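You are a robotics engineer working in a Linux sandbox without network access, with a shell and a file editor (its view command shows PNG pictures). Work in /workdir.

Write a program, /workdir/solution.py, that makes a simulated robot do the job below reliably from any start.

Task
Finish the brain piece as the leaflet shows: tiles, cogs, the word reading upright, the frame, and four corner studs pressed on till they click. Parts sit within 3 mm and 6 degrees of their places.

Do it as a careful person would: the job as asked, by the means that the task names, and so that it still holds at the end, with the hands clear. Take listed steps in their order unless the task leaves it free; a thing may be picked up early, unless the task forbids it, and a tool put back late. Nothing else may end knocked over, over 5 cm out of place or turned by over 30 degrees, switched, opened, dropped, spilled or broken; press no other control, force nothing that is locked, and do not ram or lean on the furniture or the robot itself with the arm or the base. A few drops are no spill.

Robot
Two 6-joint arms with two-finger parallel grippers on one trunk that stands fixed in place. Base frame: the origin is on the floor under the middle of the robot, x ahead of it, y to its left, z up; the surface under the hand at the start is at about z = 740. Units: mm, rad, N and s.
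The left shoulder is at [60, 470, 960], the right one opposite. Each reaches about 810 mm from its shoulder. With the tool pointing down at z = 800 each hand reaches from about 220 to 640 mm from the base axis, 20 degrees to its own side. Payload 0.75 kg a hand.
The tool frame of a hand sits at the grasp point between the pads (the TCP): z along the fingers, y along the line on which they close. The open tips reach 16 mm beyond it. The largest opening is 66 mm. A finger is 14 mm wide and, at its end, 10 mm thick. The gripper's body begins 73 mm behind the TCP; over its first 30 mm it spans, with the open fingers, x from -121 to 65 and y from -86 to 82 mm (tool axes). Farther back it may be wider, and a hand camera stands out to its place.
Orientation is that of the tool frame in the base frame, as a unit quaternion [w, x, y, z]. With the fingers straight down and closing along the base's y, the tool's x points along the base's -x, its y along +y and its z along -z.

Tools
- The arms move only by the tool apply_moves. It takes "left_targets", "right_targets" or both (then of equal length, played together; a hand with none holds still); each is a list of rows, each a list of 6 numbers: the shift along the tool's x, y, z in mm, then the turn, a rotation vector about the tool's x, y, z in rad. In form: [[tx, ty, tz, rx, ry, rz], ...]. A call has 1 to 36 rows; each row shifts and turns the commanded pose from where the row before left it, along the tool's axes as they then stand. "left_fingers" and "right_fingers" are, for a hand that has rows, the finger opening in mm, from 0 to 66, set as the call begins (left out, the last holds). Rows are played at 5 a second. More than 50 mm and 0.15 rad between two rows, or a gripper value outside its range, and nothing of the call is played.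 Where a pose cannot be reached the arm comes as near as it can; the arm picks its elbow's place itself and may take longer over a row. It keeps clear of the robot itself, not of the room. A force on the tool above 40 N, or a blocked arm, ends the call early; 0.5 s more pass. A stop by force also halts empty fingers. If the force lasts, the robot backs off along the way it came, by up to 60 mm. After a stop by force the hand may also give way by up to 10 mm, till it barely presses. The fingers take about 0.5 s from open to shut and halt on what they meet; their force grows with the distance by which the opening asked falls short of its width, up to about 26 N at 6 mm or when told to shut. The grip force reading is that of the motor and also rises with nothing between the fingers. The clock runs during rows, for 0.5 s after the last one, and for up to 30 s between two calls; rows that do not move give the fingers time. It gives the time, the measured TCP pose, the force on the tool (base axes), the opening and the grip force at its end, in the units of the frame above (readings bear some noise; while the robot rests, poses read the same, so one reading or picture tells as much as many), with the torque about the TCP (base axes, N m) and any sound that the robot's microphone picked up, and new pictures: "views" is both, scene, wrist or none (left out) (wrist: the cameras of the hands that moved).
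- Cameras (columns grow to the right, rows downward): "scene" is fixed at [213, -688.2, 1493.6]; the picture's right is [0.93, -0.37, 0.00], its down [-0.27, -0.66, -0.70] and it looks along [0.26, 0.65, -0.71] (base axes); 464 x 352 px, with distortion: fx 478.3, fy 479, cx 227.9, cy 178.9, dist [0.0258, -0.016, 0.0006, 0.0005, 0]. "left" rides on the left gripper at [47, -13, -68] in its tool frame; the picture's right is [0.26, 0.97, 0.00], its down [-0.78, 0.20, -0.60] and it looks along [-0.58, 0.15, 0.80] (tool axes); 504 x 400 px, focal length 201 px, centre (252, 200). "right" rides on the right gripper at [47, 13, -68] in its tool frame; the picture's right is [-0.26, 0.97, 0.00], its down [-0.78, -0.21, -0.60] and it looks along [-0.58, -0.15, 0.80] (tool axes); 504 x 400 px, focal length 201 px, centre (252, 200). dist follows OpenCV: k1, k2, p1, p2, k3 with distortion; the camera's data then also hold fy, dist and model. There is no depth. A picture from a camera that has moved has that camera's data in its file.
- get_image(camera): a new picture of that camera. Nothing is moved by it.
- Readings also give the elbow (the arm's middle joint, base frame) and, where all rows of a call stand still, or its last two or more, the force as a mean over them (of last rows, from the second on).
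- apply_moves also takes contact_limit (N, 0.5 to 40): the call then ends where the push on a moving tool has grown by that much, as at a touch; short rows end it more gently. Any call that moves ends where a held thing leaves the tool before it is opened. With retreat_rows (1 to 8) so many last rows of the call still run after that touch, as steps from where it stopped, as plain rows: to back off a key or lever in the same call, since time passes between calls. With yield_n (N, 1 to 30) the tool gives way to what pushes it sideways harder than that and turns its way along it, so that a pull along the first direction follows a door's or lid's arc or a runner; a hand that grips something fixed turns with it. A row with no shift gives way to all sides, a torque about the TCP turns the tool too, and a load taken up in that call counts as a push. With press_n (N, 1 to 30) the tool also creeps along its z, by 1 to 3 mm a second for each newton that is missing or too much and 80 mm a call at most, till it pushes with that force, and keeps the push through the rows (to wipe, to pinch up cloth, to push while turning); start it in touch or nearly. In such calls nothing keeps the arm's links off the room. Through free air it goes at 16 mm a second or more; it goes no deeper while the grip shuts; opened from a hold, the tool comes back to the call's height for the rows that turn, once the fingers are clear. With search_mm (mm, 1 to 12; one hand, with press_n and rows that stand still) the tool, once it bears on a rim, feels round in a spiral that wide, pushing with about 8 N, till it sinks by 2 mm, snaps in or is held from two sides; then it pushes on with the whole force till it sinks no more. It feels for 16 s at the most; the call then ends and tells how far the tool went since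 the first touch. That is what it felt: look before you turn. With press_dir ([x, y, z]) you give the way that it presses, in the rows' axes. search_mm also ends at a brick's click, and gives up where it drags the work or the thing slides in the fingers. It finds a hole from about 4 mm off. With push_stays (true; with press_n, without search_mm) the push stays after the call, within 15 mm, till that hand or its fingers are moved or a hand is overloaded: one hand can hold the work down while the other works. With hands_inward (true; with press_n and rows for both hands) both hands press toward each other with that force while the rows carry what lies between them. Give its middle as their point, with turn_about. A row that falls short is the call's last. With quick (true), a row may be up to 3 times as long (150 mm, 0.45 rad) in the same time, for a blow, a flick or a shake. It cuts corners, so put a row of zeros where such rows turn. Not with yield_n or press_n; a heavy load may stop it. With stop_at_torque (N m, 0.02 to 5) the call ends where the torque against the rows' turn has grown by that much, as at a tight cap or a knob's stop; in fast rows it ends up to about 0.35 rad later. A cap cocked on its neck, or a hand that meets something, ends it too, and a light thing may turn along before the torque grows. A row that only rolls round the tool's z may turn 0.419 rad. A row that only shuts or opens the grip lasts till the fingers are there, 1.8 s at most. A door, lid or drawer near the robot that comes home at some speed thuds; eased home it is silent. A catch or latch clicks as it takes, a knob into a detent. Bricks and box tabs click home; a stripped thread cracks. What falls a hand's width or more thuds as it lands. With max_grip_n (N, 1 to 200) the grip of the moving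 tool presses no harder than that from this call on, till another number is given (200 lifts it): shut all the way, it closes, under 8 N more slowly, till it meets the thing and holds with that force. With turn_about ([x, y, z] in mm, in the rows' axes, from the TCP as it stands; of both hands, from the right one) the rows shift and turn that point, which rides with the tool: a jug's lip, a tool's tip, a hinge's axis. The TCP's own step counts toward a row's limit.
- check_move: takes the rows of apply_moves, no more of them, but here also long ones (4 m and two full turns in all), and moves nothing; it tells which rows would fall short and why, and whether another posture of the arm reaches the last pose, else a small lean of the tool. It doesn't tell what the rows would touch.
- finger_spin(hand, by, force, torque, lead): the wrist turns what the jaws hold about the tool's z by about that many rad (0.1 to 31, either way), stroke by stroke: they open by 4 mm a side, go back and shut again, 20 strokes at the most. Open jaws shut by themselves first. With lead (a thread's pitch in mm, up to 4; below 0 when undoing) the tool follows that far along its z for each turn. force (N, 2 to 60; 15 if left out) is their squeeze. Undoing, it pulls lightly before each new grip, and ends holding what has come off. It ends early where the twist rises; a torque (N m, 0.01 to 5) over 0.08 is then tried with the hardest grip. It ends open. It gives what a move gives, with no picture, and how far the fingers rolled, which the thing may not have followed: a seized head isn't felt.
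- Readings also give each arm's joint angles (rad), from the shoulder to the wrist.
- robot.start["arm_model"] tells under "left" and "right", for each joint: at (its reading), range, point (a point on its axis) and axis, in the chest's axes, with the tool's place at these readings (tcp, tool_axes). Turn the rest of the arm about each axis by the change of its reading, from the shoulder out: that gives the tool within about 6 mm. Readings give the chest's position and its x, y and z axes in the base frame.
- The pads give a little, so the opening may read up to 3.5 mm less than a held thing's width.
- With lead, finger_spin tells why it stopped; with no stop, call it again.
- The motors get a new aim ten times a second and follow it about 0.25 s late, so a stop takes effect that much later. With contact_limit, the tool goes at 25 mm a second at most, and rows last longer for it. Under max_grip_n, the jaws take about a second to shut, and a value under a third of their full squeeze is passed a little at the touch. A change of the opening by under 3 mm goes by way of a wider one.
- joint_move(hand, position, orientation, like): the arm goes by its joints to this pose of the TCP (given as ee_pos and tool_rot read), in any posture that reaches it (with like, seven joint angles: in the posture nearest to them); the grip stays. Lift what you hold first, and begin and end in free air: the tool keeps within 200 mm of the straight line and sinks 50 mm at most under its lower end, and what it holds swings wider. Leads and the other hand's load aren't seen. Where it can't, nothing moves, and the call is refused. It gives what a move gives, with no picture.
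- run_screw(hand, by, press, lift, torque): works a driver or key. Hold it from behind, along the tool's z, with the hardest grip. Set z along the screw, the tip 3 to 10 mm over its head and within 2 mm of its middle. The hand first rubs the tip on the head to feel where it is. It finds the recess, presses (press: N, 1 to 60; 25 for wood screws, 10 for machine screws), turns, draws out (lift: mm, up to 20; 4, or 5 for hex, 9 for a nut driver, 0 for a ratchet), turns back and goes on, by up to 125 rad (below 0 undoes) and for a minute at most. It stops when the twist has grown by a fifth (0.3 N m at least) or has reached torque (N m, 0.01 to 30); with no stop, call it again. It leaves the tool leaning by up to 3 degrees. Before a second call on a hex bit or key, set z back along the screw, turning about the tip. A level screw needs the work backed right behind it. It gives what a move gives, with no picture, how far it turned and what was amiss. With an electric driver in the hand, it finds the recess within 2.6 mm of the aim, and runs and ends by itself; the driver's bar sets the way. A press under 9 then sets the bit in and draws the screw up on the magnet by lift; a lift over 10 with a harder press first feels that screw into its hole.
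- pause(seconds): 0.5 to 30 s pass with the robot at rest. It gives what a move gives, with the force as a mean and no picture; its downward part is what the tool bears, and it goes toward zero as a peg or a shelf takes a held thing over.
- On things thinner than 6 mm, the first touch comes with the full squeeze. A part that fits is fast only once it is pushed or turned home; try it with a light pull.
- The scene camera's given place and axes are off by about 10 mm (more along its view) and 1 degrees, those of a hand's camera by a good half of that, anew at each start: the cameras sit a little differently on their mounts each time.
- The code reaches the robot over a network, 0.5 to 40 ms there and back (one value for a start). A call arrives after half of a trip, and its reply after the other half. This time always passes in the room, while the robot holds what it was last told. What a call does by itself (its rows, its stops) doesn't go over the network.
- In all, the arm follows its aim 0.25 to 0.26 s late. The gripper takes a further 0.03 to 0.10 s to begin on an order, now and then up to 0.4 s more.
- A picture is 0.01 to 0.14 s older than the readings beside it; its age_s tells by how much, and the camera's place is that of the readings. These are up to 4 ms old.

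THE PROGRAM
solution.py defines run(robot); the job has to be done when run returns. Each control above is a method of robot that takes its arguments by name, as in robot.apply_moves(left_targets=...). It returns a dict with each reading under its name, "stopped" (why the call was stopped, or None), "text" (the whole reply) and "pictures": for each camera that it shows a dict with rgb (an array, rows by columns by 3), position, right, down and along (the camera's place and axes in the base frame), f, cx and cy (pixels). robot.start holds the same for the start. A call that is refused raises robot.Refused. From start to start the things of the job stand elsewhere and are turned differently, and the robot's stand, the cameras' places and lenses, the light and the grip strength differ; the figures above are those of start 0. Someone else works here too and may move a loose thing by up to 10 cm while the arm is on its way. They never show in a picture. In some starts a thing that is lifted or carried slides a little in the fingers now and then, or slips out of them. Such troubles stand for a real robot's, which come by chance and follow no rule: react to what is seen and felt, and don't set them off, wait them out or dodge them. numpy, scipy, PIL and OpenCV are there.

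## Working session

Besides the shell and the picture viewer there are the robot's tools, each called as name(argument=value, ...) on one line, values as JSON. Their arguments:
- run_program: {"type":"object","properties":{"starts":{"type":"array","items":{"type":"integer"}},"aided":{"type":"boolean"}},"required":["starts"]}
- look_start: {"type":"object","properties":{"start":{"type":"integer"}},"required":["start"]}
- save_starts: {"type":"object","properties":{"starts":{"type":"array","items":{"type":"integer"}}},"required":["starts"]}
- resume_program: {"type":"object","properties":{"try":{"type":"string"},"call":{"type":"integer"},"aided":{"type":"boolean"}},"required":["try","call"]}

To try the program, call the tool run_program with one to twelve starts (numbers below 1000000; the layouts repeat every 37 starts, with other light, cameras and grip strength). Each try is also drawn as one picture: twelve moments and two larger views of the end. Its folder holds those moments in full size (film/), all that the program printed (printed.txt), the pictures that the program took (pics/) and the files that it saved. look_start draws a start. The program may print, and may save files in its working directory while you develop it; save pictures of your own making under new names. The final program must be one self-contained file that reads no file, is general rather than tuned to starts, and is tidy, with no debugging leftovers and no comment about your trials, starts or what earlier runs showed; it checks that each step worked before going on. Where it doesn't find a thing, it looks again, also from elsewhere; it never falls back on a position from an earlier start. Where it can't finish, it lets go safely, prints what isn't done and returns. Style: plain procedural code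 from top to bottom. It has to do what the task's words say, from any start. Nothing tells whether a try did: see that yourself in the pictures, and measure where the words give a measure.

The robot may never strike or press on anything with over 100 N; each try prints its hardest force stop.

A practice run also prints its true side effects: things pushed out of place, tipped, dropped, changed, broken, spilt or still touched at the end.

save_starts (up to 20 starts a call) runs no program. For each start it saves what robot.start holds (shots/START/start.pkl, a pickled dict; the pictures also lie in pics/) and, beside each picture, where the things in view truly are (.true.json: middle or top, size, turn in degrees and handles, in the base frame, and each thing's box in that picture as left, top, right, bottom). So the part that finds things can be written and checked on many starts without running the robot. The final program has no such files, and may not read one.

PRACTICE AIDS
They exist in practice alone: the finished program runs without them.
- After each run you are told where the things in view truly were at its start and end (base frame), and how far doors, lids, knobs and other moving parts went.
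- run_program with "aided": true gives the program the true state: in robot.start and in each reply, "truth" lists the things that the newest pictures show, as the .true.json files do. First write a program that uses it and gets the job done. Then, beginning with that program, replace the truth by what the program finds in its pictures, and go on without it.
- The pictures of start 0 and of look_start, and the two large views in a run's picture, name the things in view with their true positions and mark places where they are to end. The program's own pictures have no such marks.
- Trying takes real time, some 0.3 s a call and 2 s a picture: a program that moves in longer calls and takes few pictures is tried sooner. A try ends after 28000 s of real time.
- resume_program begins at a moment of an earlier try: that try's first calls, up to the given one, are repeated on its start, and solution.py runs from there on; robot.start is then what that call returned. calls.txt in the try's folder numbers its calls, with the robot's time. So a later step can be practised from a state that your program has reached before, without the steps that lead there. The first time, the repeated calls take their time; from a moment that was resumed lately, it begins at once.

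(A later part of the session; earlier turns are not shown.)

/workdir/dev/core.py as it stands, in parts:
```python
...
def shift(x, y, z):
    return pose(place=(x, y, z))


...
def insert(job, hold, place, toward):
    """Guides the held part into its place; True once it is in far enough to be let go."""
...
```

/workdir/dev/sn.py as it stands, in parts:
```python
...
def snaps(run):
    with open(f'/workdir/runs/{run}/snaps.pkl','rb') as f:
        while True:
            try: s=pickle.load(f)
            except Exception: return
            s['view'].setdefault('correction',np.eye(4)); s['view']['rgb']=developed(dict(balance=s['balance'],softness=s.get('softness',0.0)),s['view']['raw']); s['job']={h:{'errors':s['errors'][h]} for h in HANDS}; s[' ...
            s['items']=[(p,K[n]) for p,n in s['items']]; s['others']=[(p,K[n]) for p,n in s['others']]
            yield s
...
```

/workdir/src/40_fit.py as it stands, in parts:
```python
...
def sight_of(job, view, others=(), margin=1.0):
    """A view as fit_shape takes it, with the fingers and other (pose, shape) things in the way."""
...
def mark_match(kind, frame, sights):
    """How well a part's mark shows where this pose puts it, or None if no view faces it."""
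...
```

View /workdir/dev/a.png

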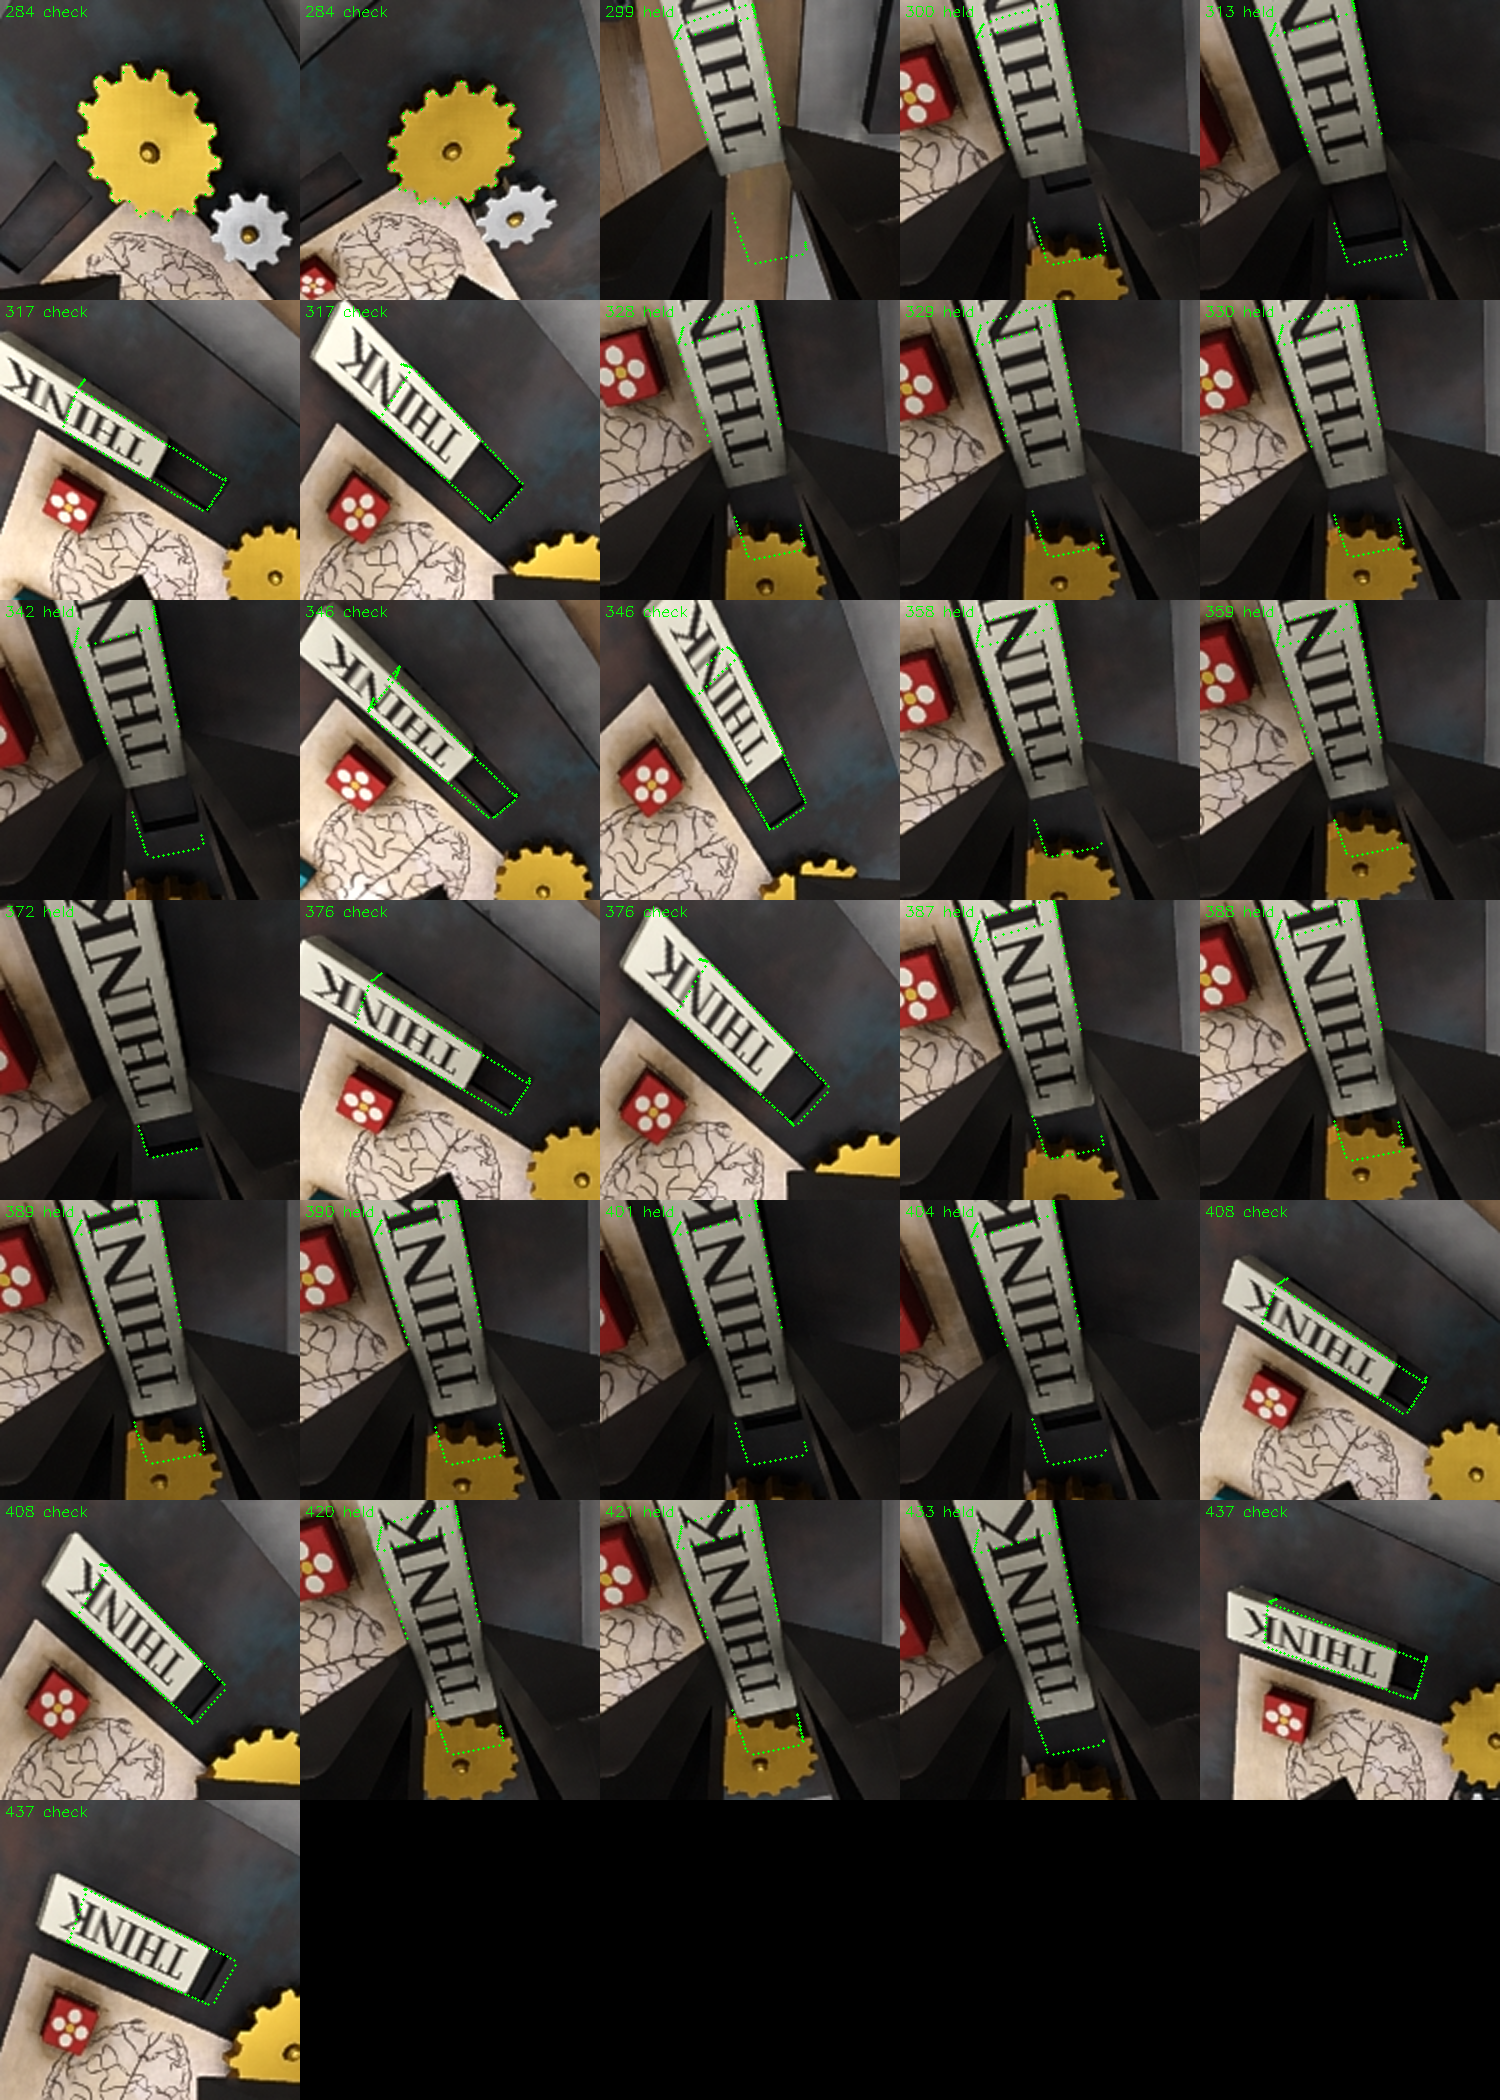

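```bash
cd /workdir; sed -n '/^def mark_match/,/^def /p' src/*.py; grep -n "^def " src/40_fit.py | cut -c1-60 | tail -5; cat > dev/wm.py <<'E'
import sys,pickle,glob; sys.path.insert(0,'/workdir/dev')
from sn import *
R={}
for d in sorted(glob.glob('runs/02[678]_start*')):
    run=d[5:]
    for s in snaps(run):
        f,k=s['items'][0]
        if k.get('name')!='word': continue
        sights=[sight_of(s['job'],s['view'],s['others'])]
        vals=[mark_match(k,f@shift(x,0,0),sights) for x in (0,1,2,3,5,7,10,15,20,-1,-2,-3,-5,-7,-10,-15,-20)]
        bad=run=='028_start124' and s['call']>288
        R.setdefault((s['tag'],bad),[]).append((run,s['call'],[np.nan if v is None else v for v in vals]))
np.set_printoptions(precision=2,suppress=True,linewidth=200)
for key,L in R.items():
    A=np.array([l[2] for l in L])
    print(key,len(A),'nan',np.isnan(A[:,0]).sum(),'at0 pct',np.nanpercentile(A[:,0],[0,2,10,50,100]),'max shifted',np.nanmax(A[:,1:],0))
    if not key[1]: print('   low',[(l[0][4:],l[1],round(l[2][0],2),round(np.nanmax([l[2][i] for i in (1,2,9,10)]),2)) for l in sorted(L,key=lambda l:np.nan_to_num(l[2][0],nan=9))[:6]])
E
python3 dev/wm.py
```

```text
def mark_match(kind, frame, sights):
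    """How well a part's mark shows where this pose puts it, or None if no view faces it."""
    scores = []
    for view, camera, blocks, margin in sights:
        in_camera = inverse(camera) @ frame
        points = carry(in_camera, kind["mark"]["point"])
        shown = in_picture(view, points) & ~hidden(np.zeros(3), points, blocks, margin)
        if -unit(points.mean(0)) @ in_camera[:3, :3] @ kind["mark"]["face"] > 0.22 and shown.mean() > 0.7:
            at = project(view, points[None, shown]).astype(np.float32)
            shades = cv2.remap(view["rgb"], at, None, cv2.INTER_LINEAR)[0].mean(1)
            shades, wanted = (values - values.mean() for values in (shades / shades.mean(), kind["mark"]["shade"][shown]))
            scores.append(shades @ unit(wanted) / np.sqrt(shades @ shades + 0.01 * len(shades)))
    return max(scores, default=None)


# ---------------------------------------------------------------- maps of the table

MAP_LOW, MAP_HIGH = np.array([160.0, -680.0]), np.array([880.0, 680.0])


def map_grid(cell):
170:def sight_of(job, view, others=(), margin=1.0):
180:def edge_votes(model, frame, shifts, sight, gradients):
193:def locate(model, frames, shifts, sights, stiffness, tri
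207:def shift_grid(reach, step, heights=(0,)):
212:def mark_match(kind, frame, sights):
('inspect', False) 100 nan 7 at0 pct [0.3  0.5  0.76 0.83 0.89] max shifted [0.81 0.58 0.11 0.26 0.31 0.18 0.23 0.26 0.85 0.59 0.15 0.25 0.32 0.19 0.17 0.21]
   low [('start56', 179, np.float32(0.3), np.float32(0.71)), ('start120', 200, np.float32(0.36), np.float32(0.35)), ('start93', 176, np.float32(0.52), np.float32(0.81)), ('start120', 243, np.float32(0.64), np.float32(0.85)), ('start58', 174, np.float32(0.67), np.float32(0.8)), ('start56', 179, np.float32(0.69), np.float32(0.52))]
('hover', False) 94 nan 2 at0 pct [-0.12 -0.01  0.69  0.8   0.89] max shifted [0.76 0.66 0.29 0.28 0.23 0.21 0.16 0.24 0.8  0.41 0.17 0.25 0.32 0.15 0.11 0.19]
   low [('start114', 273, np.float32(-0.12), np.float32(-0.08)), ('start51', 188, np.float32(-0.02), np.float32(-0.01)), ('start98', 213, np.float32(-0.01), np.float32(-0.01)), ('start114', 274, np.float32(0.04), np.float32(0.02)), ('start120', 245, np.float32(0.32), np.float32(0.69)), ('start58', 176, np.float32(0.56), np.float32(0.71))]
('held', False) 156 nan 11 at0 pct [0.02 0.1  0.41 0.65 0.84] max shifted [0.72 0.47 0.17 0.29 0.28 0.23 0.2  0.26 0.8  0.57 0.22 0.3  0.31 0.3  0.23 0.22]
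   low [('start58', 185, np.float32(0.02), np.float32(0.05)), ('start114', 299, np.float32(0.09), np.float32(0.21)), ('start114', 285, np.float32(0.1), np.float32(0.21)), ('start114', 286, np.float32(0.1), np.float32(0.21)), ('start114', 287, np.float32(0.11), np.float32(0.21)), ('start114', 254, np.float32(0.12), np.float32(0.54))]
('check', False) 72 nan 0 at0 pct [-0.19  0.26  0.8   0.86  0.89] max shifted [ 0.64  0.14 -0.    0.24  0.11  0.11  0.14  0.22  0.73  0.28  0.09  0.17  0.2   0.05 -0.    0.1 ]
   low [('start114', 272, np.float32(-0.19), np.float32(-0.06)), ('start114', 272, np.float32(-0.13), np.float32(0.08)), ('start101', 278, np.float32(0.79), np.float32(0.63)), ('start120', 272, np.float32(0.79), np.float32(0.53)), ('start92', 207, np.float32(0.79), np.float32(0.61)), ('start58', 223, np.float32(0.8), np.float32(0.59))]
('hover', True) 10 nan 0 at0 pct [-0.02 -0.02 -0.01  0.01  0.12] max shifted [0.17 0.18 0.07 0.14 0.21 0.14 0.18 0.2  0.09 0.1  0.08 0.1  0.11 0.11 0.11 0.09]
('held', True) 19 nan 1 at0 pct [-0.04 -0.03 -0.01  0.05  0.17] max shifted [0.25 0.31 0.19 0.25 0.23 0.21 0.66 0.2  0.17 0.24 0.21 0.18 0.19 0.21 0.18 0.17]
('check', True) 10 nan 0 at0 pct [-0.05 -0.05 -0.04  0.02  0.15] max shifted [0.13 0.2  0.07 0.2  0.21 0.67 0.19 0.85 0.15 0.1  0.1  0.08 0.09 0.1  0.11 0.1 ]
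```

```bash
cd /workdir && wc src/*.py && cat src/40_fit.py && cat src/75_hand.py
```

```text
    95    312   2455 src/10_geometry.py
   298   1874  14256 src/20_arm.py
   122    719   5390 src/30_shapes.py
    92    719   5020 src/35_parts.py
   226   1423  11631 src/40_fit.py
   139    958   7949 src/50_calib.py
    59    380   2892 src/55_survey.py
   166   1065   8083 src/60_detect.py
   101    728   5320 src/65_recognise.py
   278   2269  16532 src/70_plan.py
   427   2866  22220 src/75_hand.py
   126    699   6178 src/90_main.py
  2129  14012 107926 total
# ---------------------------------------------------------------- fitting shapes to pictures

def developed(arm, raw):
    """A camera's picture with its softness and its colour cast taken out."""
    rgb = raw.astype(np.float32)
    return np.maximum(rgb + arm["softness"] * (rgb - cv2.GaussianBlur(rgb, (0, 0), 1.5)), 0) * arm["balance"]


def make_view(job, hand, picture):
    """A picture with the joint readings that belong to it."""
    arm = job[hand]
    axes = Rotation.from_matrix(np.array([picture[name] for name in ("right", "down", "along")]).T).as_matrix()
    tool = pose(axes @ MOUNT[hand][:3, :3].T, forward(hand, arm["joints"])[:3, 3])
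    arm["joints"] = backward(hand, tool)
    return {"hand": hand, "joints": arm["joints"], "width": arm["width"], "raw": picture["rgb"],
            "rgb": developed(arm, picture["rgb"]), "correction": np.eye(4),
            "f": picture["f"], "centre": np.array([picture["cx"], picture["cy"]]) - 0.5}


def view_tool(job, view):
    return view["correction"] @ true_tool(view["hand"], view["joints"], job[view["hand"]]["errors"])


def view_camera(job, view):
    return view_tool(job, view) @ camera_mount(view["hand"], job[view["hand"]]["errors"])


def project(view, points):
    return view["f"] * points[..., :2] / np.maximum(points[..., 2:], 1e-3) + view["centre"]


def in_picture(view, points, margin=3):
    pixels, size = project(view, points), np.array(view["rgb"].shape[1::-1])
    return (points[..., 2] > 10) & np.all((pixels > margin) & (pixels < size - 1 - margin), axis=-1)


def hidden(eye, points, solids, margin=0.0):
    """Which points lie behind any of the solids, each grown by the margin."""
    out = np.zeros(len(points), bool)
    for planes in solids:
        at_eye = planes[:, :3] @ eye + planes[:, 3] - margin
        at_point = points @ planes[:, :3].T + planes[:, 3] - margin
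        crossing = at_eye / (at_eye - at_point + 1e-12)
        enters = np.where((at_eye > 0) & (at_point <= 0), crossing, 0).max(1)
        leaves = np.where((at_eye <= 0) & (at_point > 0), crossing, 1).min(1)
        out |= (enters < leaves) & ~((at_eye > 0) & (at_point > 0)).any(1)
    return out


def ramp(value, low, high):
    return np.clip((value - low) / (high - low), 0, 1)


def likeness(rgb, tint):
    """How well colours match a tint, from 0 to 1."""
    red, green, blue = np.moveaxis(rgb + 6, -1, 0)
    if tint == RED:
        return ramp(1 - np.maximum(green, blue) / red, 0.30, 0.45)
    if tint == TEAL:
        return ramp(1 - red / np.minimum(green, blue), 0.10, 0.28)
    if tint == GOLD:
        return ramp(1 - blue / green, 0.38, 0.55) * ramp(green / red, 0.52, 0.66)
    return ramp(blue / red, 0.68, 0.85)


def visible_edges(view, model, frame, blocks, margin):
    """The samples of a shape that a camera sees; frame and blocks are given in the camera's frame."""
    eye = inverse(frame)[:3, 3]
    toward = eye - model["point"]
    front, behind = ((toward * model[name]).sum(1) > 0 for name in ("face", "other"))
    crease = front & behind & (model["face"] != model["other"]).any(1)
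    index = np.flatnonzero((front != behind) | (front & behind & model["sharp"]))
    index = index[in_picture(view, carry(frame, model["point"][index]))]
    index = index[~hidden(eye, model["point"][index], model["solids"], -0.2)]
    points = carry(frame, model["point"][index])
    keep = ~hidden(np.zeros(3), points, blocks, margin)
    index, points = index[keep], points[keep]
    along = np.where(front[index, None], 1, -1) * model["along"][index] @ frame[:3, :3].T
    pixels = project(view, points)
    tangent = unit(project(view, points + 0.05 * along) - pixels)
    return {"index": index, "point": points, "pixel": pixels, "tangent": tangent,
            "normal": np.c_[-tangent[:, 1], tangent[:, 0]],
            "tint": np.where(crease[index], ANY, model["tint"][index])}


def edge_strength(view, edges, reach):
    """The evidence for each edge sample at half-pixel steps along its outward normal."""
    steps = np.arange(-reach - 2, reach + 2.01, 0.5)
    colours = 0
    for aside in (-0.8, 0.8):
        at = (edges["pixel"] + aside * edges["tangent"])[:, None] + steps[:, None] * edges["normal"][:, None]
        colours = colours + 0.5 * cv2.remap(view["rgb"], at.astype(np.float32), None, cv2.INTER_CUBIC,
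                                            borderMode=cv2.BORDER_REPLICATE)
    change = colours[:, 5:-3] - colours[:, 3:-5]
    slope = np.linalg.norm(change, axis=2) / np.sqrt(3)
    inner, outer = np.maximum(colours[:, 1:-7], 0), np.maximum(colours[:, 7:-1], 0)
    belief = np.ones_like(slope)
    for tint in np.unique(edges["tint"]):
        rows = edges["tint"] == tint
        if tint in (LIGHT, DARK):
            belief[rows] = change[rows].sum(2) * (1 if tint == DARK else -1) > 0
        elif tint != ANY:
            belief[rows] = 0.04 + np.maximum(likeness(inner[rows], tint) - likeness(outer[rows], tint), 0)
    return steps[4:-4], slope, belief * slope / (slope + 4 + 0.06 * np.maximum(colours[:, 4:-4].mean(2), 0))


def find_edges(view, edges, reach):
    """For each sample, how far along its normal the edge lies, and how sure that is."""
    steps, slope, belief = edge_strength(view, edges, reach)
    peak = np.zeros(slope.shape, bool)
    peak[:, 1:-1] = (slope[:, 1:-1] >= slope[:, :-2]) & (slope[:, 1:-1] > slope[:, 2:])
    score = peak * belief
    best = np.clip(np.argmax(score * np.exp(-0.8 * (steps / reach) ** 2), 1), 1, len(steps) - 2)
    rows = np.arange(len(best))
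    low, top, high = slope[rows, best - 1], slope[rows, best], slope[rows, best + 1]
    offset = steps[best] + 0.25 * np.clip((low - high) / (low - 2 * top + high - 1e-6), -1, 1)
    return offset, score[rows, best] * (top > 2.5)


def overall_match(matches, along):
    """The samples' mean match, lowered where the edges of one direction are missing."""
    weights = (along @ ring((0, 0), 1, 0, 12)[:, :2].T) ** 2
    weakest = ((matches @ weights + 3 * matches.mean()) / (weights.sum(0) + 3)).min()
    return float(min(matches.mean(), weakest + 0.15))


def fit_shape(model, frame, sights, expected, stiffness, reaches):
    """Moves a shape till its edges lie on those of the pictures.

    Each sight is a view, its camera's pose, the solids in the way and their margin. The stiffness
    (an inverse covariance, in the shape's axes) holds the shape to its expected pose.
    """
    result = {"pose": frame, "information": np.zeros((6, 6)), "match": 0.0, "count": 0}
    for reach in reaches:
        found = []
        for view, camera, blocks, margin in sights:
            edges = visible_edges(view, model, inverse(camera) @ frame, blocks, margin)
            if len(edges["index"]):
                offset, sure = find_edges(view, edges, reach)
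                found.append((view, inverse(camera), edges["index"], edges["normal"],
                              edges["pixel"] + offset[:, None] * edges["normal"], sure))
        if not found:
            return dict(result, match=0.0, count=0)
        sure = np.concatenate([item[5] for item in found])
        for _ in range(3):
            slopes, misses = [], []
            for view, to_camera, index, normal, target, _ in found:
                in_camera, local = to_camera @ frame, model["point"][index]
                points = carry(in_camera, local)
                misses.append(((target - project(view, points)) * normal).sum(1))
                pull = np.c_[normal, -(normal * points[:, :2]).sum(1) / points[:, 2]] * view["f"] / points[:, 2:]
                pull = pull @ in_camera[:3, :3]
                slopes.append(np.c_[pull, np.cross(local, pull)])
            slopes, misses = np.vstack(slopes), np.concatenate(misses)
            weight = sure / (1 + (misses / (0.22 * reach)) ** 2) / (0.2 * reach) ** 2
            weight *= min(1, 80 / len(sure))
            information = slopes.T @ (weight[:, None] * slopes)
            pulled = slopes.T @ (weight * misses) + stiffness @ untwist(inverse(frame) @ expected)
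            frame = frame @ twist(np.linalg.solve(information + stiffness, pulled))
        along = model["along"][np.concatenate([item[2] for item in found])] @ frame[:2, :3].T
        result = {"pose": frame, "information": information, "count": len(sure),
                  "match": overall_match(np.minimum(sure / 0.4, 1) * np.exp(-0.5 * (misses / 0.7) ** 2), along)}
    return result


def held_to(spread):
    return np.diag(1 / np.array(spread, float) ** 2)


def sight_of(job, view, others=(), margin=1.0):
    """A view as fit_shape takes it, with the fingers and other (pose, shape) things in the way."""
    camera = view_camera(job, view)
    to_camera = inverse(camera_mount(view["hand"], job[view["hand"]]["errors"]))
    blocks = [moved_solid(to_camera, planes) for planes in finger_solids(view["width"])]
    for frame, model in others:
        blocks += [moved_solid(inverse(camera) @ frame, planes) for planes in model["solids"]]
    return view, camera, blocks, margin


def edge_votes(model, frame, shifts, sight, gradients):
    """How well a shape's outline lies on a picture's edges after each of many shifts."""
    view, camera, blocks, margin = sight
    edges = visible_edges(view, model, inverse(camera) @ frame, blocks, margin)
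    if not len(edges["index"]):
        return np.zeros(len(shifts)), 0
    at = project(view, edges["point"] + (shifts @ camera[:3, :3])[:, None]).astype(np.float32)
    across = sum(cv2.remap(gradient, at, None, cv2.INTER_LINEAR) * edges["normal"][:, axis, None]
                 for axis, gradient in enumerate(gradients))
    slope = np.linalg.norm(across, axis=2)
    return (slope / (slope + 12)).sum(1), len(edges["index"])


def locate(model, frames, shifts, sights, stiffness, tries=3):
    """The best fit of a shape, begun from the likeliest of many turns and shifts."""
    smooth = [cv2.GaussianBlur(sight[0]["rgb"], (0, 0), 1.0) for sight in sights]
    gradients = [[cv2.Sobel(picture, -1, *axis, scale=1 / 8) for axis in ((1, 0), (0, 1))] for picture in smooth]
    starts = []
    for frame in frames:
        votes, counts = zip(*(edge_votes(model, frame, shifts, *pair) for pair in zip(sights, gradients)))
        votes = sum(votes) / (sum(counts) + 5)
        starts.append((votes.max(), shift(*shifts[np.argmax(votes)]) @ frame))
    fits = [fit_shape(model, frame, sights, frame, stiffness, (4, 3, 3, 2, 2))
            for _, frame in sorted(starts, key=lambda start: -start[0])[:tries]]
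    return max(fits, key=lambda fit: fit["match"])


def shift_grid(reach, step, heights=(0,)):
    steps = np.arange(-reach, reach + 0.01, step)
    return np.array([(x, y, z) for x in steps for y in steps for z in heights], float)


def mark_match(kind, frame, sights):
    """How well a part's mark shows where this pose puts it, or None if no view faces it."""
    scores = []
    for view, camera, blocks, margin in sights:
        in_camera = inverse(camera) @ frame
        points = carry(in_camera, kind["mark"]["point"])
        shown = in_picture(view, points) & ~hidden(np.zeros(3), points, blocks, margin)
        if -unit(points.mean(0)) @ in_camera[:3, :3] @ kind["mark"]["face"] > 0.22 and shown.mean() > 0.7:
            at = project(view, points[None, shown]).astype(np.float32)
            shades = cv2.remap(view["rgb"], at, None, cv2.INTER_LINEAR)[0].mean(1)
            shades, wanted = (values - values.mean() for values in (shades / shades.mean(), kind["mark"]["shade"][shown]))
            scores.append(shades @ unit(wanted) / np.sqrt(shades @ shades + 0.01 * len(shades)))
    return max(scores, default=None)


# ---------------------------------------------------------------- getting about

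CARRY_Z = 803.0


def raised(frame, height):
    return shift(0, 0, height) @ frame


def straightened(tool, part):
    """A tool pose with part of its lean taken out."""
    return pose(cv2.Rodrigues(part * np.cross(UP, tool[:3, 2]))[0] @ tool[:3, :3], tool[:3, 3])


def travel(job, hand, tool, load=(), drop=0, **options):
    """Moves to a pose by the shortest of a few routes that is clear; the load lists points that ride along."""
    park(job, HANDS[1 - HANDS.index(hand)])
    job[hand]["parked"] = False
    if job[hand]["astray"]:
        reset_aim(job, hand)
    points = np.vstack([hand_points(66.0, 0), *load])
    heights, start, routes = height_maps(job)["wide"], tool_now(job, hand), []
    for part, higher, back in product((0, 0.5), (0, 40, 90), (0, 60, 120, 200)):
        stops = [raised(end, max(CARRY_Z + higher - carry(end, points)[:, 2].min(), least))
                 for end, least in ((straightened(start, part), 0), (tool, drop))]
        stops[1:1] = [shift(-back, 0, 0) @ stop for stop in stops if back]
        steps = np.array([step for ends in zip(stops, stops[1:]) for step in glide(hand, *ends, 15)])
        swept = carry_all(steps, points)
        brushing = np.maximum(look_up(heights, swept) + 6 - swept[..., 2], 0).max(1).sum()
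        beyond = (~within_limits(hand, np.vstack([stops[:1], steps]), MOST_REACH)).sum()
        routes.append((5 * brushing + 100 * beyond + 120 * part + higher + back, stops))
        if routes[-1][0] < 20:
            break
    stops = min(routes, key=lambda route: route[0])[1]
    note("  travel", hand, "%.0f" % min(route[0] for route in routes), tool[:3, 3])  #DBG
    return move(job, hand, [stop for stop in stops if min(abs(stop - end).max() for end in (start, tool)) > 3] + [tool],
                **options)


def park(job, hand):
    if not job[hand]["parked"]:
        travel(job, hand, mirrored(hand, *REST))
        reset_aim(job, hand)
    job[hand]["parked"] = True


def viewpoints(job, thing):
    """A hand and two poses side by side from which its camera sees a part well."""
    kind, middle, best = thing["kind"], middle_of(thing), (np.inf,)
    world, length = height_maps(job, thing), kind["size"][0]
    marks = middle + np.outer(np.array([-0.5, -0.44, -0.36, 0, 0.36, 0.44, 0.5]) * length, thing["pose"][:3, 0])
    for hand, far in product(HANDS, (75, 120)):
        rots = [tool_rot(azimuth(hand, middle) + turn * DEG, lean * DEG)
                for turn in range(-75, 76, 15) for lean in range(-10, 46, 5)]
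        tools = np.array([[pose(rot, middle - rot @ (22, aside, far + 0.45 * length)) for rot in rots] for aside in (-45, 45)])
        local = (marks - tools[..., None, :3, 3]) @ tools[..., :3, :3]
        unseen = hidden(MOUNT[hand][:3, 3], local.reshape(-1, 3), finger_solids(66.0), 3).reshape(local.shape[:-1])
< truncated lines 298-377 >
...ch"] > 0.35


def let_go(job, hand, opening):
    """Opens the fingers and draws them up along their pads."""
    send(job, hand, [], opening=opening)
    tool = tool_now(job, hand)
    move(job, hand, [shift(*35 * unit(UP - tool[2, 1] * tool[:3, 1])) @ tool], stride=12)


def pick(job, thing, plan):
    """Takes a part; returns how it is held, or None with the hand empty and clear of it."""
    hand, grasp, kind = plan["hand"], plan["grasp"], thing["kind"]
    up = (thing["pose"] @ resting_frame(thing))[:3, 2]
    above, opening = shift(*20 * up), min(plan["width"] + 2 * plan["gap"], 66)
    view = travel(job, hand, raised(above @ thing["pose"] @ grasp, 30), opening=66, look=True)
    if not still_there(job, thing, view):
        return None
    view = move(job, hand, [above @ thing["pose"] @ grasp], opening=opening, look=True)
    if not still_there(job, thing, view):
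        return None
    tool = thing["pose"] @ grasp
    for _ in range(2):
        lower(job, hand, shift(*TIP), tool @ shift(*TIP), 4.5, 0, up[:2] / up[2])
        bear(job, hand, np.zeros(6))
        left = -remaining(job, hand, shift(*TIP), tool @ shift(*TIP))[0][2]
        if left < 2.2:
            break
    if left < 4:
        send(job, hand, [], opening=0)
    note("  closed w %.1f of %.1f" % (job[hand]["width"], plan["width"]), carry(inverse(tool_now(job, hand)) @ tool, TIP) - TIP, job["reply"][hand + "_grasp_force"])  #DBG
    if left >= 4 or job["clicked"] or not holding(job, hand) or job[hand]["width"] > plan["width"] + 3:
        let_go(job, hand, opening)
        return None
    hold = {"hand": hand, "kind": kind, "pose": inverse(tool_now(job, hand)) @ thing["pose"], "origin": tool,
            "panel": job["panel"]}
    hold["pose"][1, 3] -= carry(hold["pose"] @ grasp, TIP)[1]
    measure_held(job, hold, move(job, hand, [raised(above @ tool, 15)], look=True))
    return hold


# ---------------------------------------------------------------- putting down

def load_of(hold):
    half = hold["kind"]["size"] / 2
    return carry(hold["pose"], list(product(np.linspace(-half[0], half[0], 9), (-half[1], half[1]), (0, 2 * half[2]))))


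def fallen(job, hold):
    """The part that has slipped from the fingers, as it may lie below them."""
    frame = held_pose(job, hold)
    note("  FALLEN", frame[:3, 3])  #DBG
    return {"kind": hold["kind"], "pose": level(*frame[:2, 3], ground_at(job, *frame[:2, 3]), yaw_of(frame))}


def set_down(job, hold, tool):
    """Puts the held part on the ground; returns it as it should now lie."""
    hand, kind = hold["hand"], hold["kind"]
    view = holding(job, hand) and travel(job, hand, raised(tool, 20), load_of(hold), 20, look=True)
    if not holding(job, hand):
        return fallen(job, hold)
    measure_held(job, hold, view)
    corners = np.vstack([carry(tool @ hold["pose"], kind["corners"]), carry(tool, hand_points(job[hand]["width"], 5))])
    lower(job, hand, np.eye(4), raised(tool, (ground_at(job, *corners[:, :2].T) - corners[:, 2]).max() - 1), 6, 1)
    thing = {"kind": kind, "pose": held_pose(job, hold), "laid": True}
    let_go(job, hand, min(job[hand]["width"] + 11, 66))
    return thing


def put_aside(job, hold):
    """Sets the held part down on the nearest handy spot."""
    hand, world = hold["hand"], height_maps(job)
    if not holding(job, hand):
        return fallen(job, hold)
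    tools = free_spots(world, hold["kind"]) @ inverse(hold["pose"])
    costs = (tool_costs(world, hand, raised(tools, 2), job[hand]["width"], 5)
             + np.linalg.norm(tools[:, :3, 3] - tool_now(job, hand)[:3, 3], axis=1) / 100)
    return set_down(job, hold, tools[np.argmin(costs)] if np.isfinite(costs).any() else hold["origin"])


# ---------------------------------------------------------------- fitting parts into their places

# How far aside of the goal each round of feeling leads, and how widely the wrist swings in it.
SEARCH = [(0.8, 0.012), (-0.8, 0.016), (1.8, 0.02), (-1.8, 0.022), (0.5, 0.026)]
SEATED = 2.5


def measure_panel(job, views, hold=None, fewest=12):
    """The panel's pose as these views show it, or None. The panel can slide, so the job's pose follows it."""
    others = built(job)[1:] + ([(held_pose(job, hold), hold["kind"])] if hold else [])
    sights, start = [sight_of(job, view, others) for view in views], job["panel"]
    to_tool = frame_shift_matrix(inverse(view_tool(job, views[-1])) @ start)
    stiffness = to_tool.T @ held_to([2.0, 2.0, 1.2] + [0.4 * DEG] * 3) @ to_tool
    fit = fit_shape(job["panel shape"], start, sights, start, stiffness, (7, 5, 4, 3, 2, 2))
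    if fit["match"] < 0.7 and fit["count"] >= 12:
        frames = [start @ level(0, 0, 0, turn * DEG) for turn in np.arange(-9, 10, 1.5)]
        slid = locate(job["panel shape"], frames, shift_grid(24, 1.5), sights, stiffness)
        note("  panel slid? %.2f -> %.2f" % (fit["match"], slid["match"]))  #DBG
        fit = slid if slid["match"] > fit["match"] + 0.15 else fit
    at = carry(inverse(start), view_tool(job, views[-1])[:3, 3])  #DBG
    note("  panel %.2f n %d" % (fit["match"], fit["count"]), carry(fit["pose"], at) - carry(job["panel"], at), untwist(inverse(job["panel"]) @ fit["pose"])[3:] / DEG, fit["pose"][:2, 3])  #DBG
    snap(job, "panel", views[-1], [(fit["pose"], job["panel shape"])], others)  #DBG
    if fit["match"] < 0.55 or fit["count"] < fewest:
        return None
    shift_panel(job, fit["pose"])
    return fit["pose"]


def find_panel(job, views, hold=None):
    """Measures the panel, and searches the views for it if it has been moved; None if they don't show it."""
    before, panel = job["panel"], measure_panel(job, views, hold)
    if panel is None:
        yaws = yaw_of(before) + np.arange(-45, 46, 3) * DEG
        score, frame = max((spot_panel(job, view, yaws) for view in views), key=lambda found: found[0])
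        note("  spotted panel %.2f" % score, frame[:2, 3], yaw_of(frame) / DEG)  #DBG
        shift_panel(job, frame)
        panel = measure_panel(job, views, hold, 80) if score > 0.3 else None
        shift_panel(job, before if panel is None else panel)
    return panel


def nearest_turn(kind, goal, frame):
    """The goal, turned by the part's symmetry to lie nearest to a pose."""
    turn = yaw_of(inverse(goal) @ frame)
    return goal @ level(0, 0, 0, turn if kind["turns"] == ROUND else turn - wrap(turn, 2 * np.pi / kind["turns"]))


def lift_of(kind, frame, goal):
    """How far above its seat the highest part of a part's underside is."""
    base = kind["corners"] * ([0.2, 0.2, 0] if kind["round"] else [1, 1, 0])
    return carry(inverse(goal) @ frame, base)[:, 2].max()


def in_reach(hand, tool):
    """Whether the arm can take a pose at all, with none of the margins that planning keeps."""
    joints = backward(hand, tool) / DEG
    return wrist_reach(hand, tool) < MOST_REACH + 4 and joints[1] < 72 and joints[4] < 123 and abs(joints[5]) < 173


def goal_of(job, hold, place):
    """Where the held part is to go, by the panel as its hand has last seen it."""
    return nearest_turn(hold["kind"], hold["panel"] @ place, held_pose(job, hold))


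def peek(job, hold, tool):
    """Looks for the panel from beside and above a pose that doesn't show it, and comes back to that pose over it."""
    hand, over_panel, panel = hold["hand"], inverse(job["panel"]) @ tool, None
    others = [raised(tool @ shift(0, side * 40, 0), 15) for side in (-1, 1)]
    others += [raised(shift(*back * unit(wrist_of(hand, tool) * [1, 1, 0])) @ tool, 110) for back in (-50, 0)]
    for other in others:
        if panel is None and within_limits(hand, other[None], MOST_REACH)[0]:
            panel = find_panel(job, [move(job, hand, [other], look=True)], hold)
            note("  PEEK", panel is not None)  #DBG
    if panel is None or not in_reach(hand, job["panel"] @ over_panel):
        return None
    travel(job, hand, job["panel"] @ over_panel, load_of(hold), 20)
    return panel


def hover(job, hold, place, toward):
    """Brings the held part over its place and measures the panel from there; False if that fails."""
    hand, kind = hold["hand"], hold["kind"]
    for _ in range(3):
        goal = nearest_turn(kind, job["panel"] @ place, toward)
        if not (holding(job, hand) and in_reach(hand, goal @ inverse(hold["pose"]))):
            note("  OUT OF REACH", holding(job, hand))  #DBG
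            return False
        tool = raised(goal, kind["entry"] + 26) @ inverse(hold["pose"])
        view = travel(job, hand, tool, load_of(hold), 20, look=True)
        if not (holding(job, hand) and measure_held(job, hold, view)):
            return False
        hold["panel"] = measure_panel(job, [view], hold)
        if hold["panel"] is None:
            hold["panel"] = peek(job, hold, tool)
        if hold["panel"] is None:
            return False
        off = inverse(goal_of(job, hold, place)) @ held_pose(job, hold)
        if np.linalg.norm(off[:2, 3]) < 5 and tilt_of(off) < 1.3 * DEG and abs(yaw_of(off)) < 6 * DEG:
            break
    return True


def look_closely(job, hold):
    """Measures the held part and the panel once more; either may have slid at the touch."""
    view = send(job, hold["hand"], [], look=True)
    measure_held(job, hold, view)
    others = built(job)[1:] + [(held_pose(job, hold), hold["kind"])]
    fit = track_panel(job, view, hold["panel"], 1.5, (7, 5, 4, 3, 2, 2), others)
    note("  close %.2f n %d" % (fit["match"], fit["count"]), carry(fit["pose"] @ inverse(hold["panel"]), held_pose(job, hold)[:3, 3]) - held_pose(job, hold)[:3, 3])  #DBG
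    if fit["match"] > 0.7 and fit["count"] > 24:
        hold["panel"] = fit["pose"]
        shift_panel(job, fit["pose"])


def sink(job, hold, place, height, enough):
    """Lowers the held part to a height above its seat, feeling for the way till it is low enough.

    Returns how high it stays. It is steered to the goal down to its entry, and guided by its seat below that.
    """
    hand, kind = hold["hand"], hold["kind"]
    for search in SEARCH + [None]:
        frame, goal = held_pose(job, hold), goal_of(job, hold, place)
        target = height - min(lift_of(kind, frame, goal) - (inverse(goal) @ frame)[2, 3], 2)
        lower(job, hand, hold["pose"], raised(goal, target), 3.5, kind["entry"] - target)
        look_closely(job, hold)
        frame, goal = held_pose(job, hold), goal_of(job, hold, place)
        left = lift_of(kind, frame, goal)
        note("  left %.1f tilt %.1f" % (left, tilt_of(inverse(goal) @ frame) / DEG), (inverse(goal) @ frame)[:3, 3])  #DBG
        if left < enough or not search or not holding(job, hand) or tilt_of(inverse(goal) @ frame) > 6 * DEG:
            return left
        feel(job, hand, hold["pose"], goal, *search)


def grip_higher(job, hold):
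    """Takes a stud that stands on its post a little higher up, so that the fingertips keep off the frame."""
    hand, frame = hold["hand"], held_pose(job, hold)
    bear(job, hand, np.zeros(6))
    tool = raised(tool_now(job, hand), 3)
    send(job, hand, [], opening=30)
    move(job, hand, [raised(tool, 12)], stride=8)
    lower(job, hand, np.eye(4), tool, 3.5)
    bear(job, hand, np.zeros(6))
    send(job, hand, [], opening=0)
    hold["pose"] = inverse(tool_now(job, hand)) @ frame
    note("  regripped", tool_now(job, hand)[:3, 3] - tool[:3, 3], job[hand]["width"])  #DBG


def press_home(job, hold, forces):
    """Presses the held stud straight down, harder and harder till it clicks."""
    hand = hold["hand"]
    for force in forces:
        if job["clicked"] or job["reply"]["stopped"]:
            break
        bear(job, hand, torques_for(job, hand, hold["pose"][:3, 3], force), (0.4, 0.7, 1, 1))
        note("  pressed", force, held_pose(job, hold)[:3, 3], "push %.1f" % push_of(job, hand), joint_torques(job, hand), torques_for(job, hand, hold["pose"][:3, 3], force))  #DBG


def insert(job, hold, place, toward):
    """Guides the held part into its place; True once it is in far enough to be let go."""
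    hand, kind, entry = hold["hand"], hold["kind"], hold["kind"]["entry"]
    caught = max(entry - 2.4, 4.6)
    for attempt in range(3):
        if not hover(job, hold, place, toward):
            return False
        left = sink(job, hold, place, entry - 4.5, caught)
        if left < caught and entry > 10:
            left = sink(job, hold, place, 0, SEATED)
        if left < caught and kind["name"] == "stud":
            press_home(job, hold, (6, 10, 14))
            if not job["clicked"]:
                grip_higher(job, hold)
                press_home(job, hold, (6, 12, 19))
        if job["clicked"] or (left < caught and (left < SEATED + 1 or attempt or "bar" not in kind["name"])):
            return True
        if not holding(job, hand):
            return False
        bear(job, hand, np.zeros(6))
        move(job, hand, [raised(tool_now(job, hand), entry + 15 - left)], stride=8)
    return False


def measure_seat(job, thing, goal, views):
    """Measures a part on the panel, in views that are placed by the panel itself; True if it is seated."""
    kind = thing["kind"]
    for view in views:
        fit = track_panel(job, view, job["panel"], 2, (5, 4, 3, 2, 2), built(job)[1:] + [(goal, kind)])
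        if fit["match"] > 0.55:
            view["correction"] = job["panel"] @ inverse(fit["pose"])
    sights = [sight_of(job, view, built(job)) for view in views]
    snug, slack = held_to([0.7, 0.7, 0.4, 0.3 * DEG, 0.3 * DEG, 3 * DEG]), held_to([2, 2, 3, 4 * DEG, 4 * DEG, 6 * DEG])
    starts = [(goal, snug), (thing["pose"], slack)] + [(raised(goal, height), slack) for height in (0, 4, 8)]
    fits = [fit_shape(kind, start @ turn, sights, start @ turn, stiffness, (5, 4, 3, 2, 2))
            for (start, stiffness), turn in product(starts, tooth_turns(kind))]
    offs = [inverse(nearest_turn(kind, goal, fit["pose"])) @ fit["pose"] for fit in fits]
    seated = [lift_of(kind, off, np.eye(4)) < SEATED and np.linalg.norm(off[:2, 3]) < 2.5 for off in offs]
    best = np.argmax([fit["match"] + 0.04 * good for fit, good in zip(fits, seated)])
    thing.update(pose=fits[best]["pose"], measured=fits[best]["match"] > (0.45 if seated[best] else 0.65))
    note("  check %.2f n %d" % (fits[best]["match"], fits[best]["count"]), seated[best], "lift %.1f" % lift_of(kind, offs[best], np.eye(4)), untwist(offs[best]) * [1, 1, 1, 57, 57, 57], np.array([fit["match"] for fit in fits]))  #DBG
    for view in views: snap(job, "check", view, [(thing["pose"], kind)], built(job))  #DBG
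    askew = kind["round"] and abs(yaw_of(offs[best])) > 4 * DEG and job["setbacks"] < 4
    return seated[best] and fits[best]["match"] > 0.55 and not askew


def check_seat(job, thing, place):
    """Looks at a part that was let go in its place; True if it is seated."""
    views = look_at(job, thing)
    if views:
        find_panel(job, views)
    return measure_seat(job, thing, nearest_turn(thing["kind"], job["panel"] @ place, thing["pose"]), views)
```

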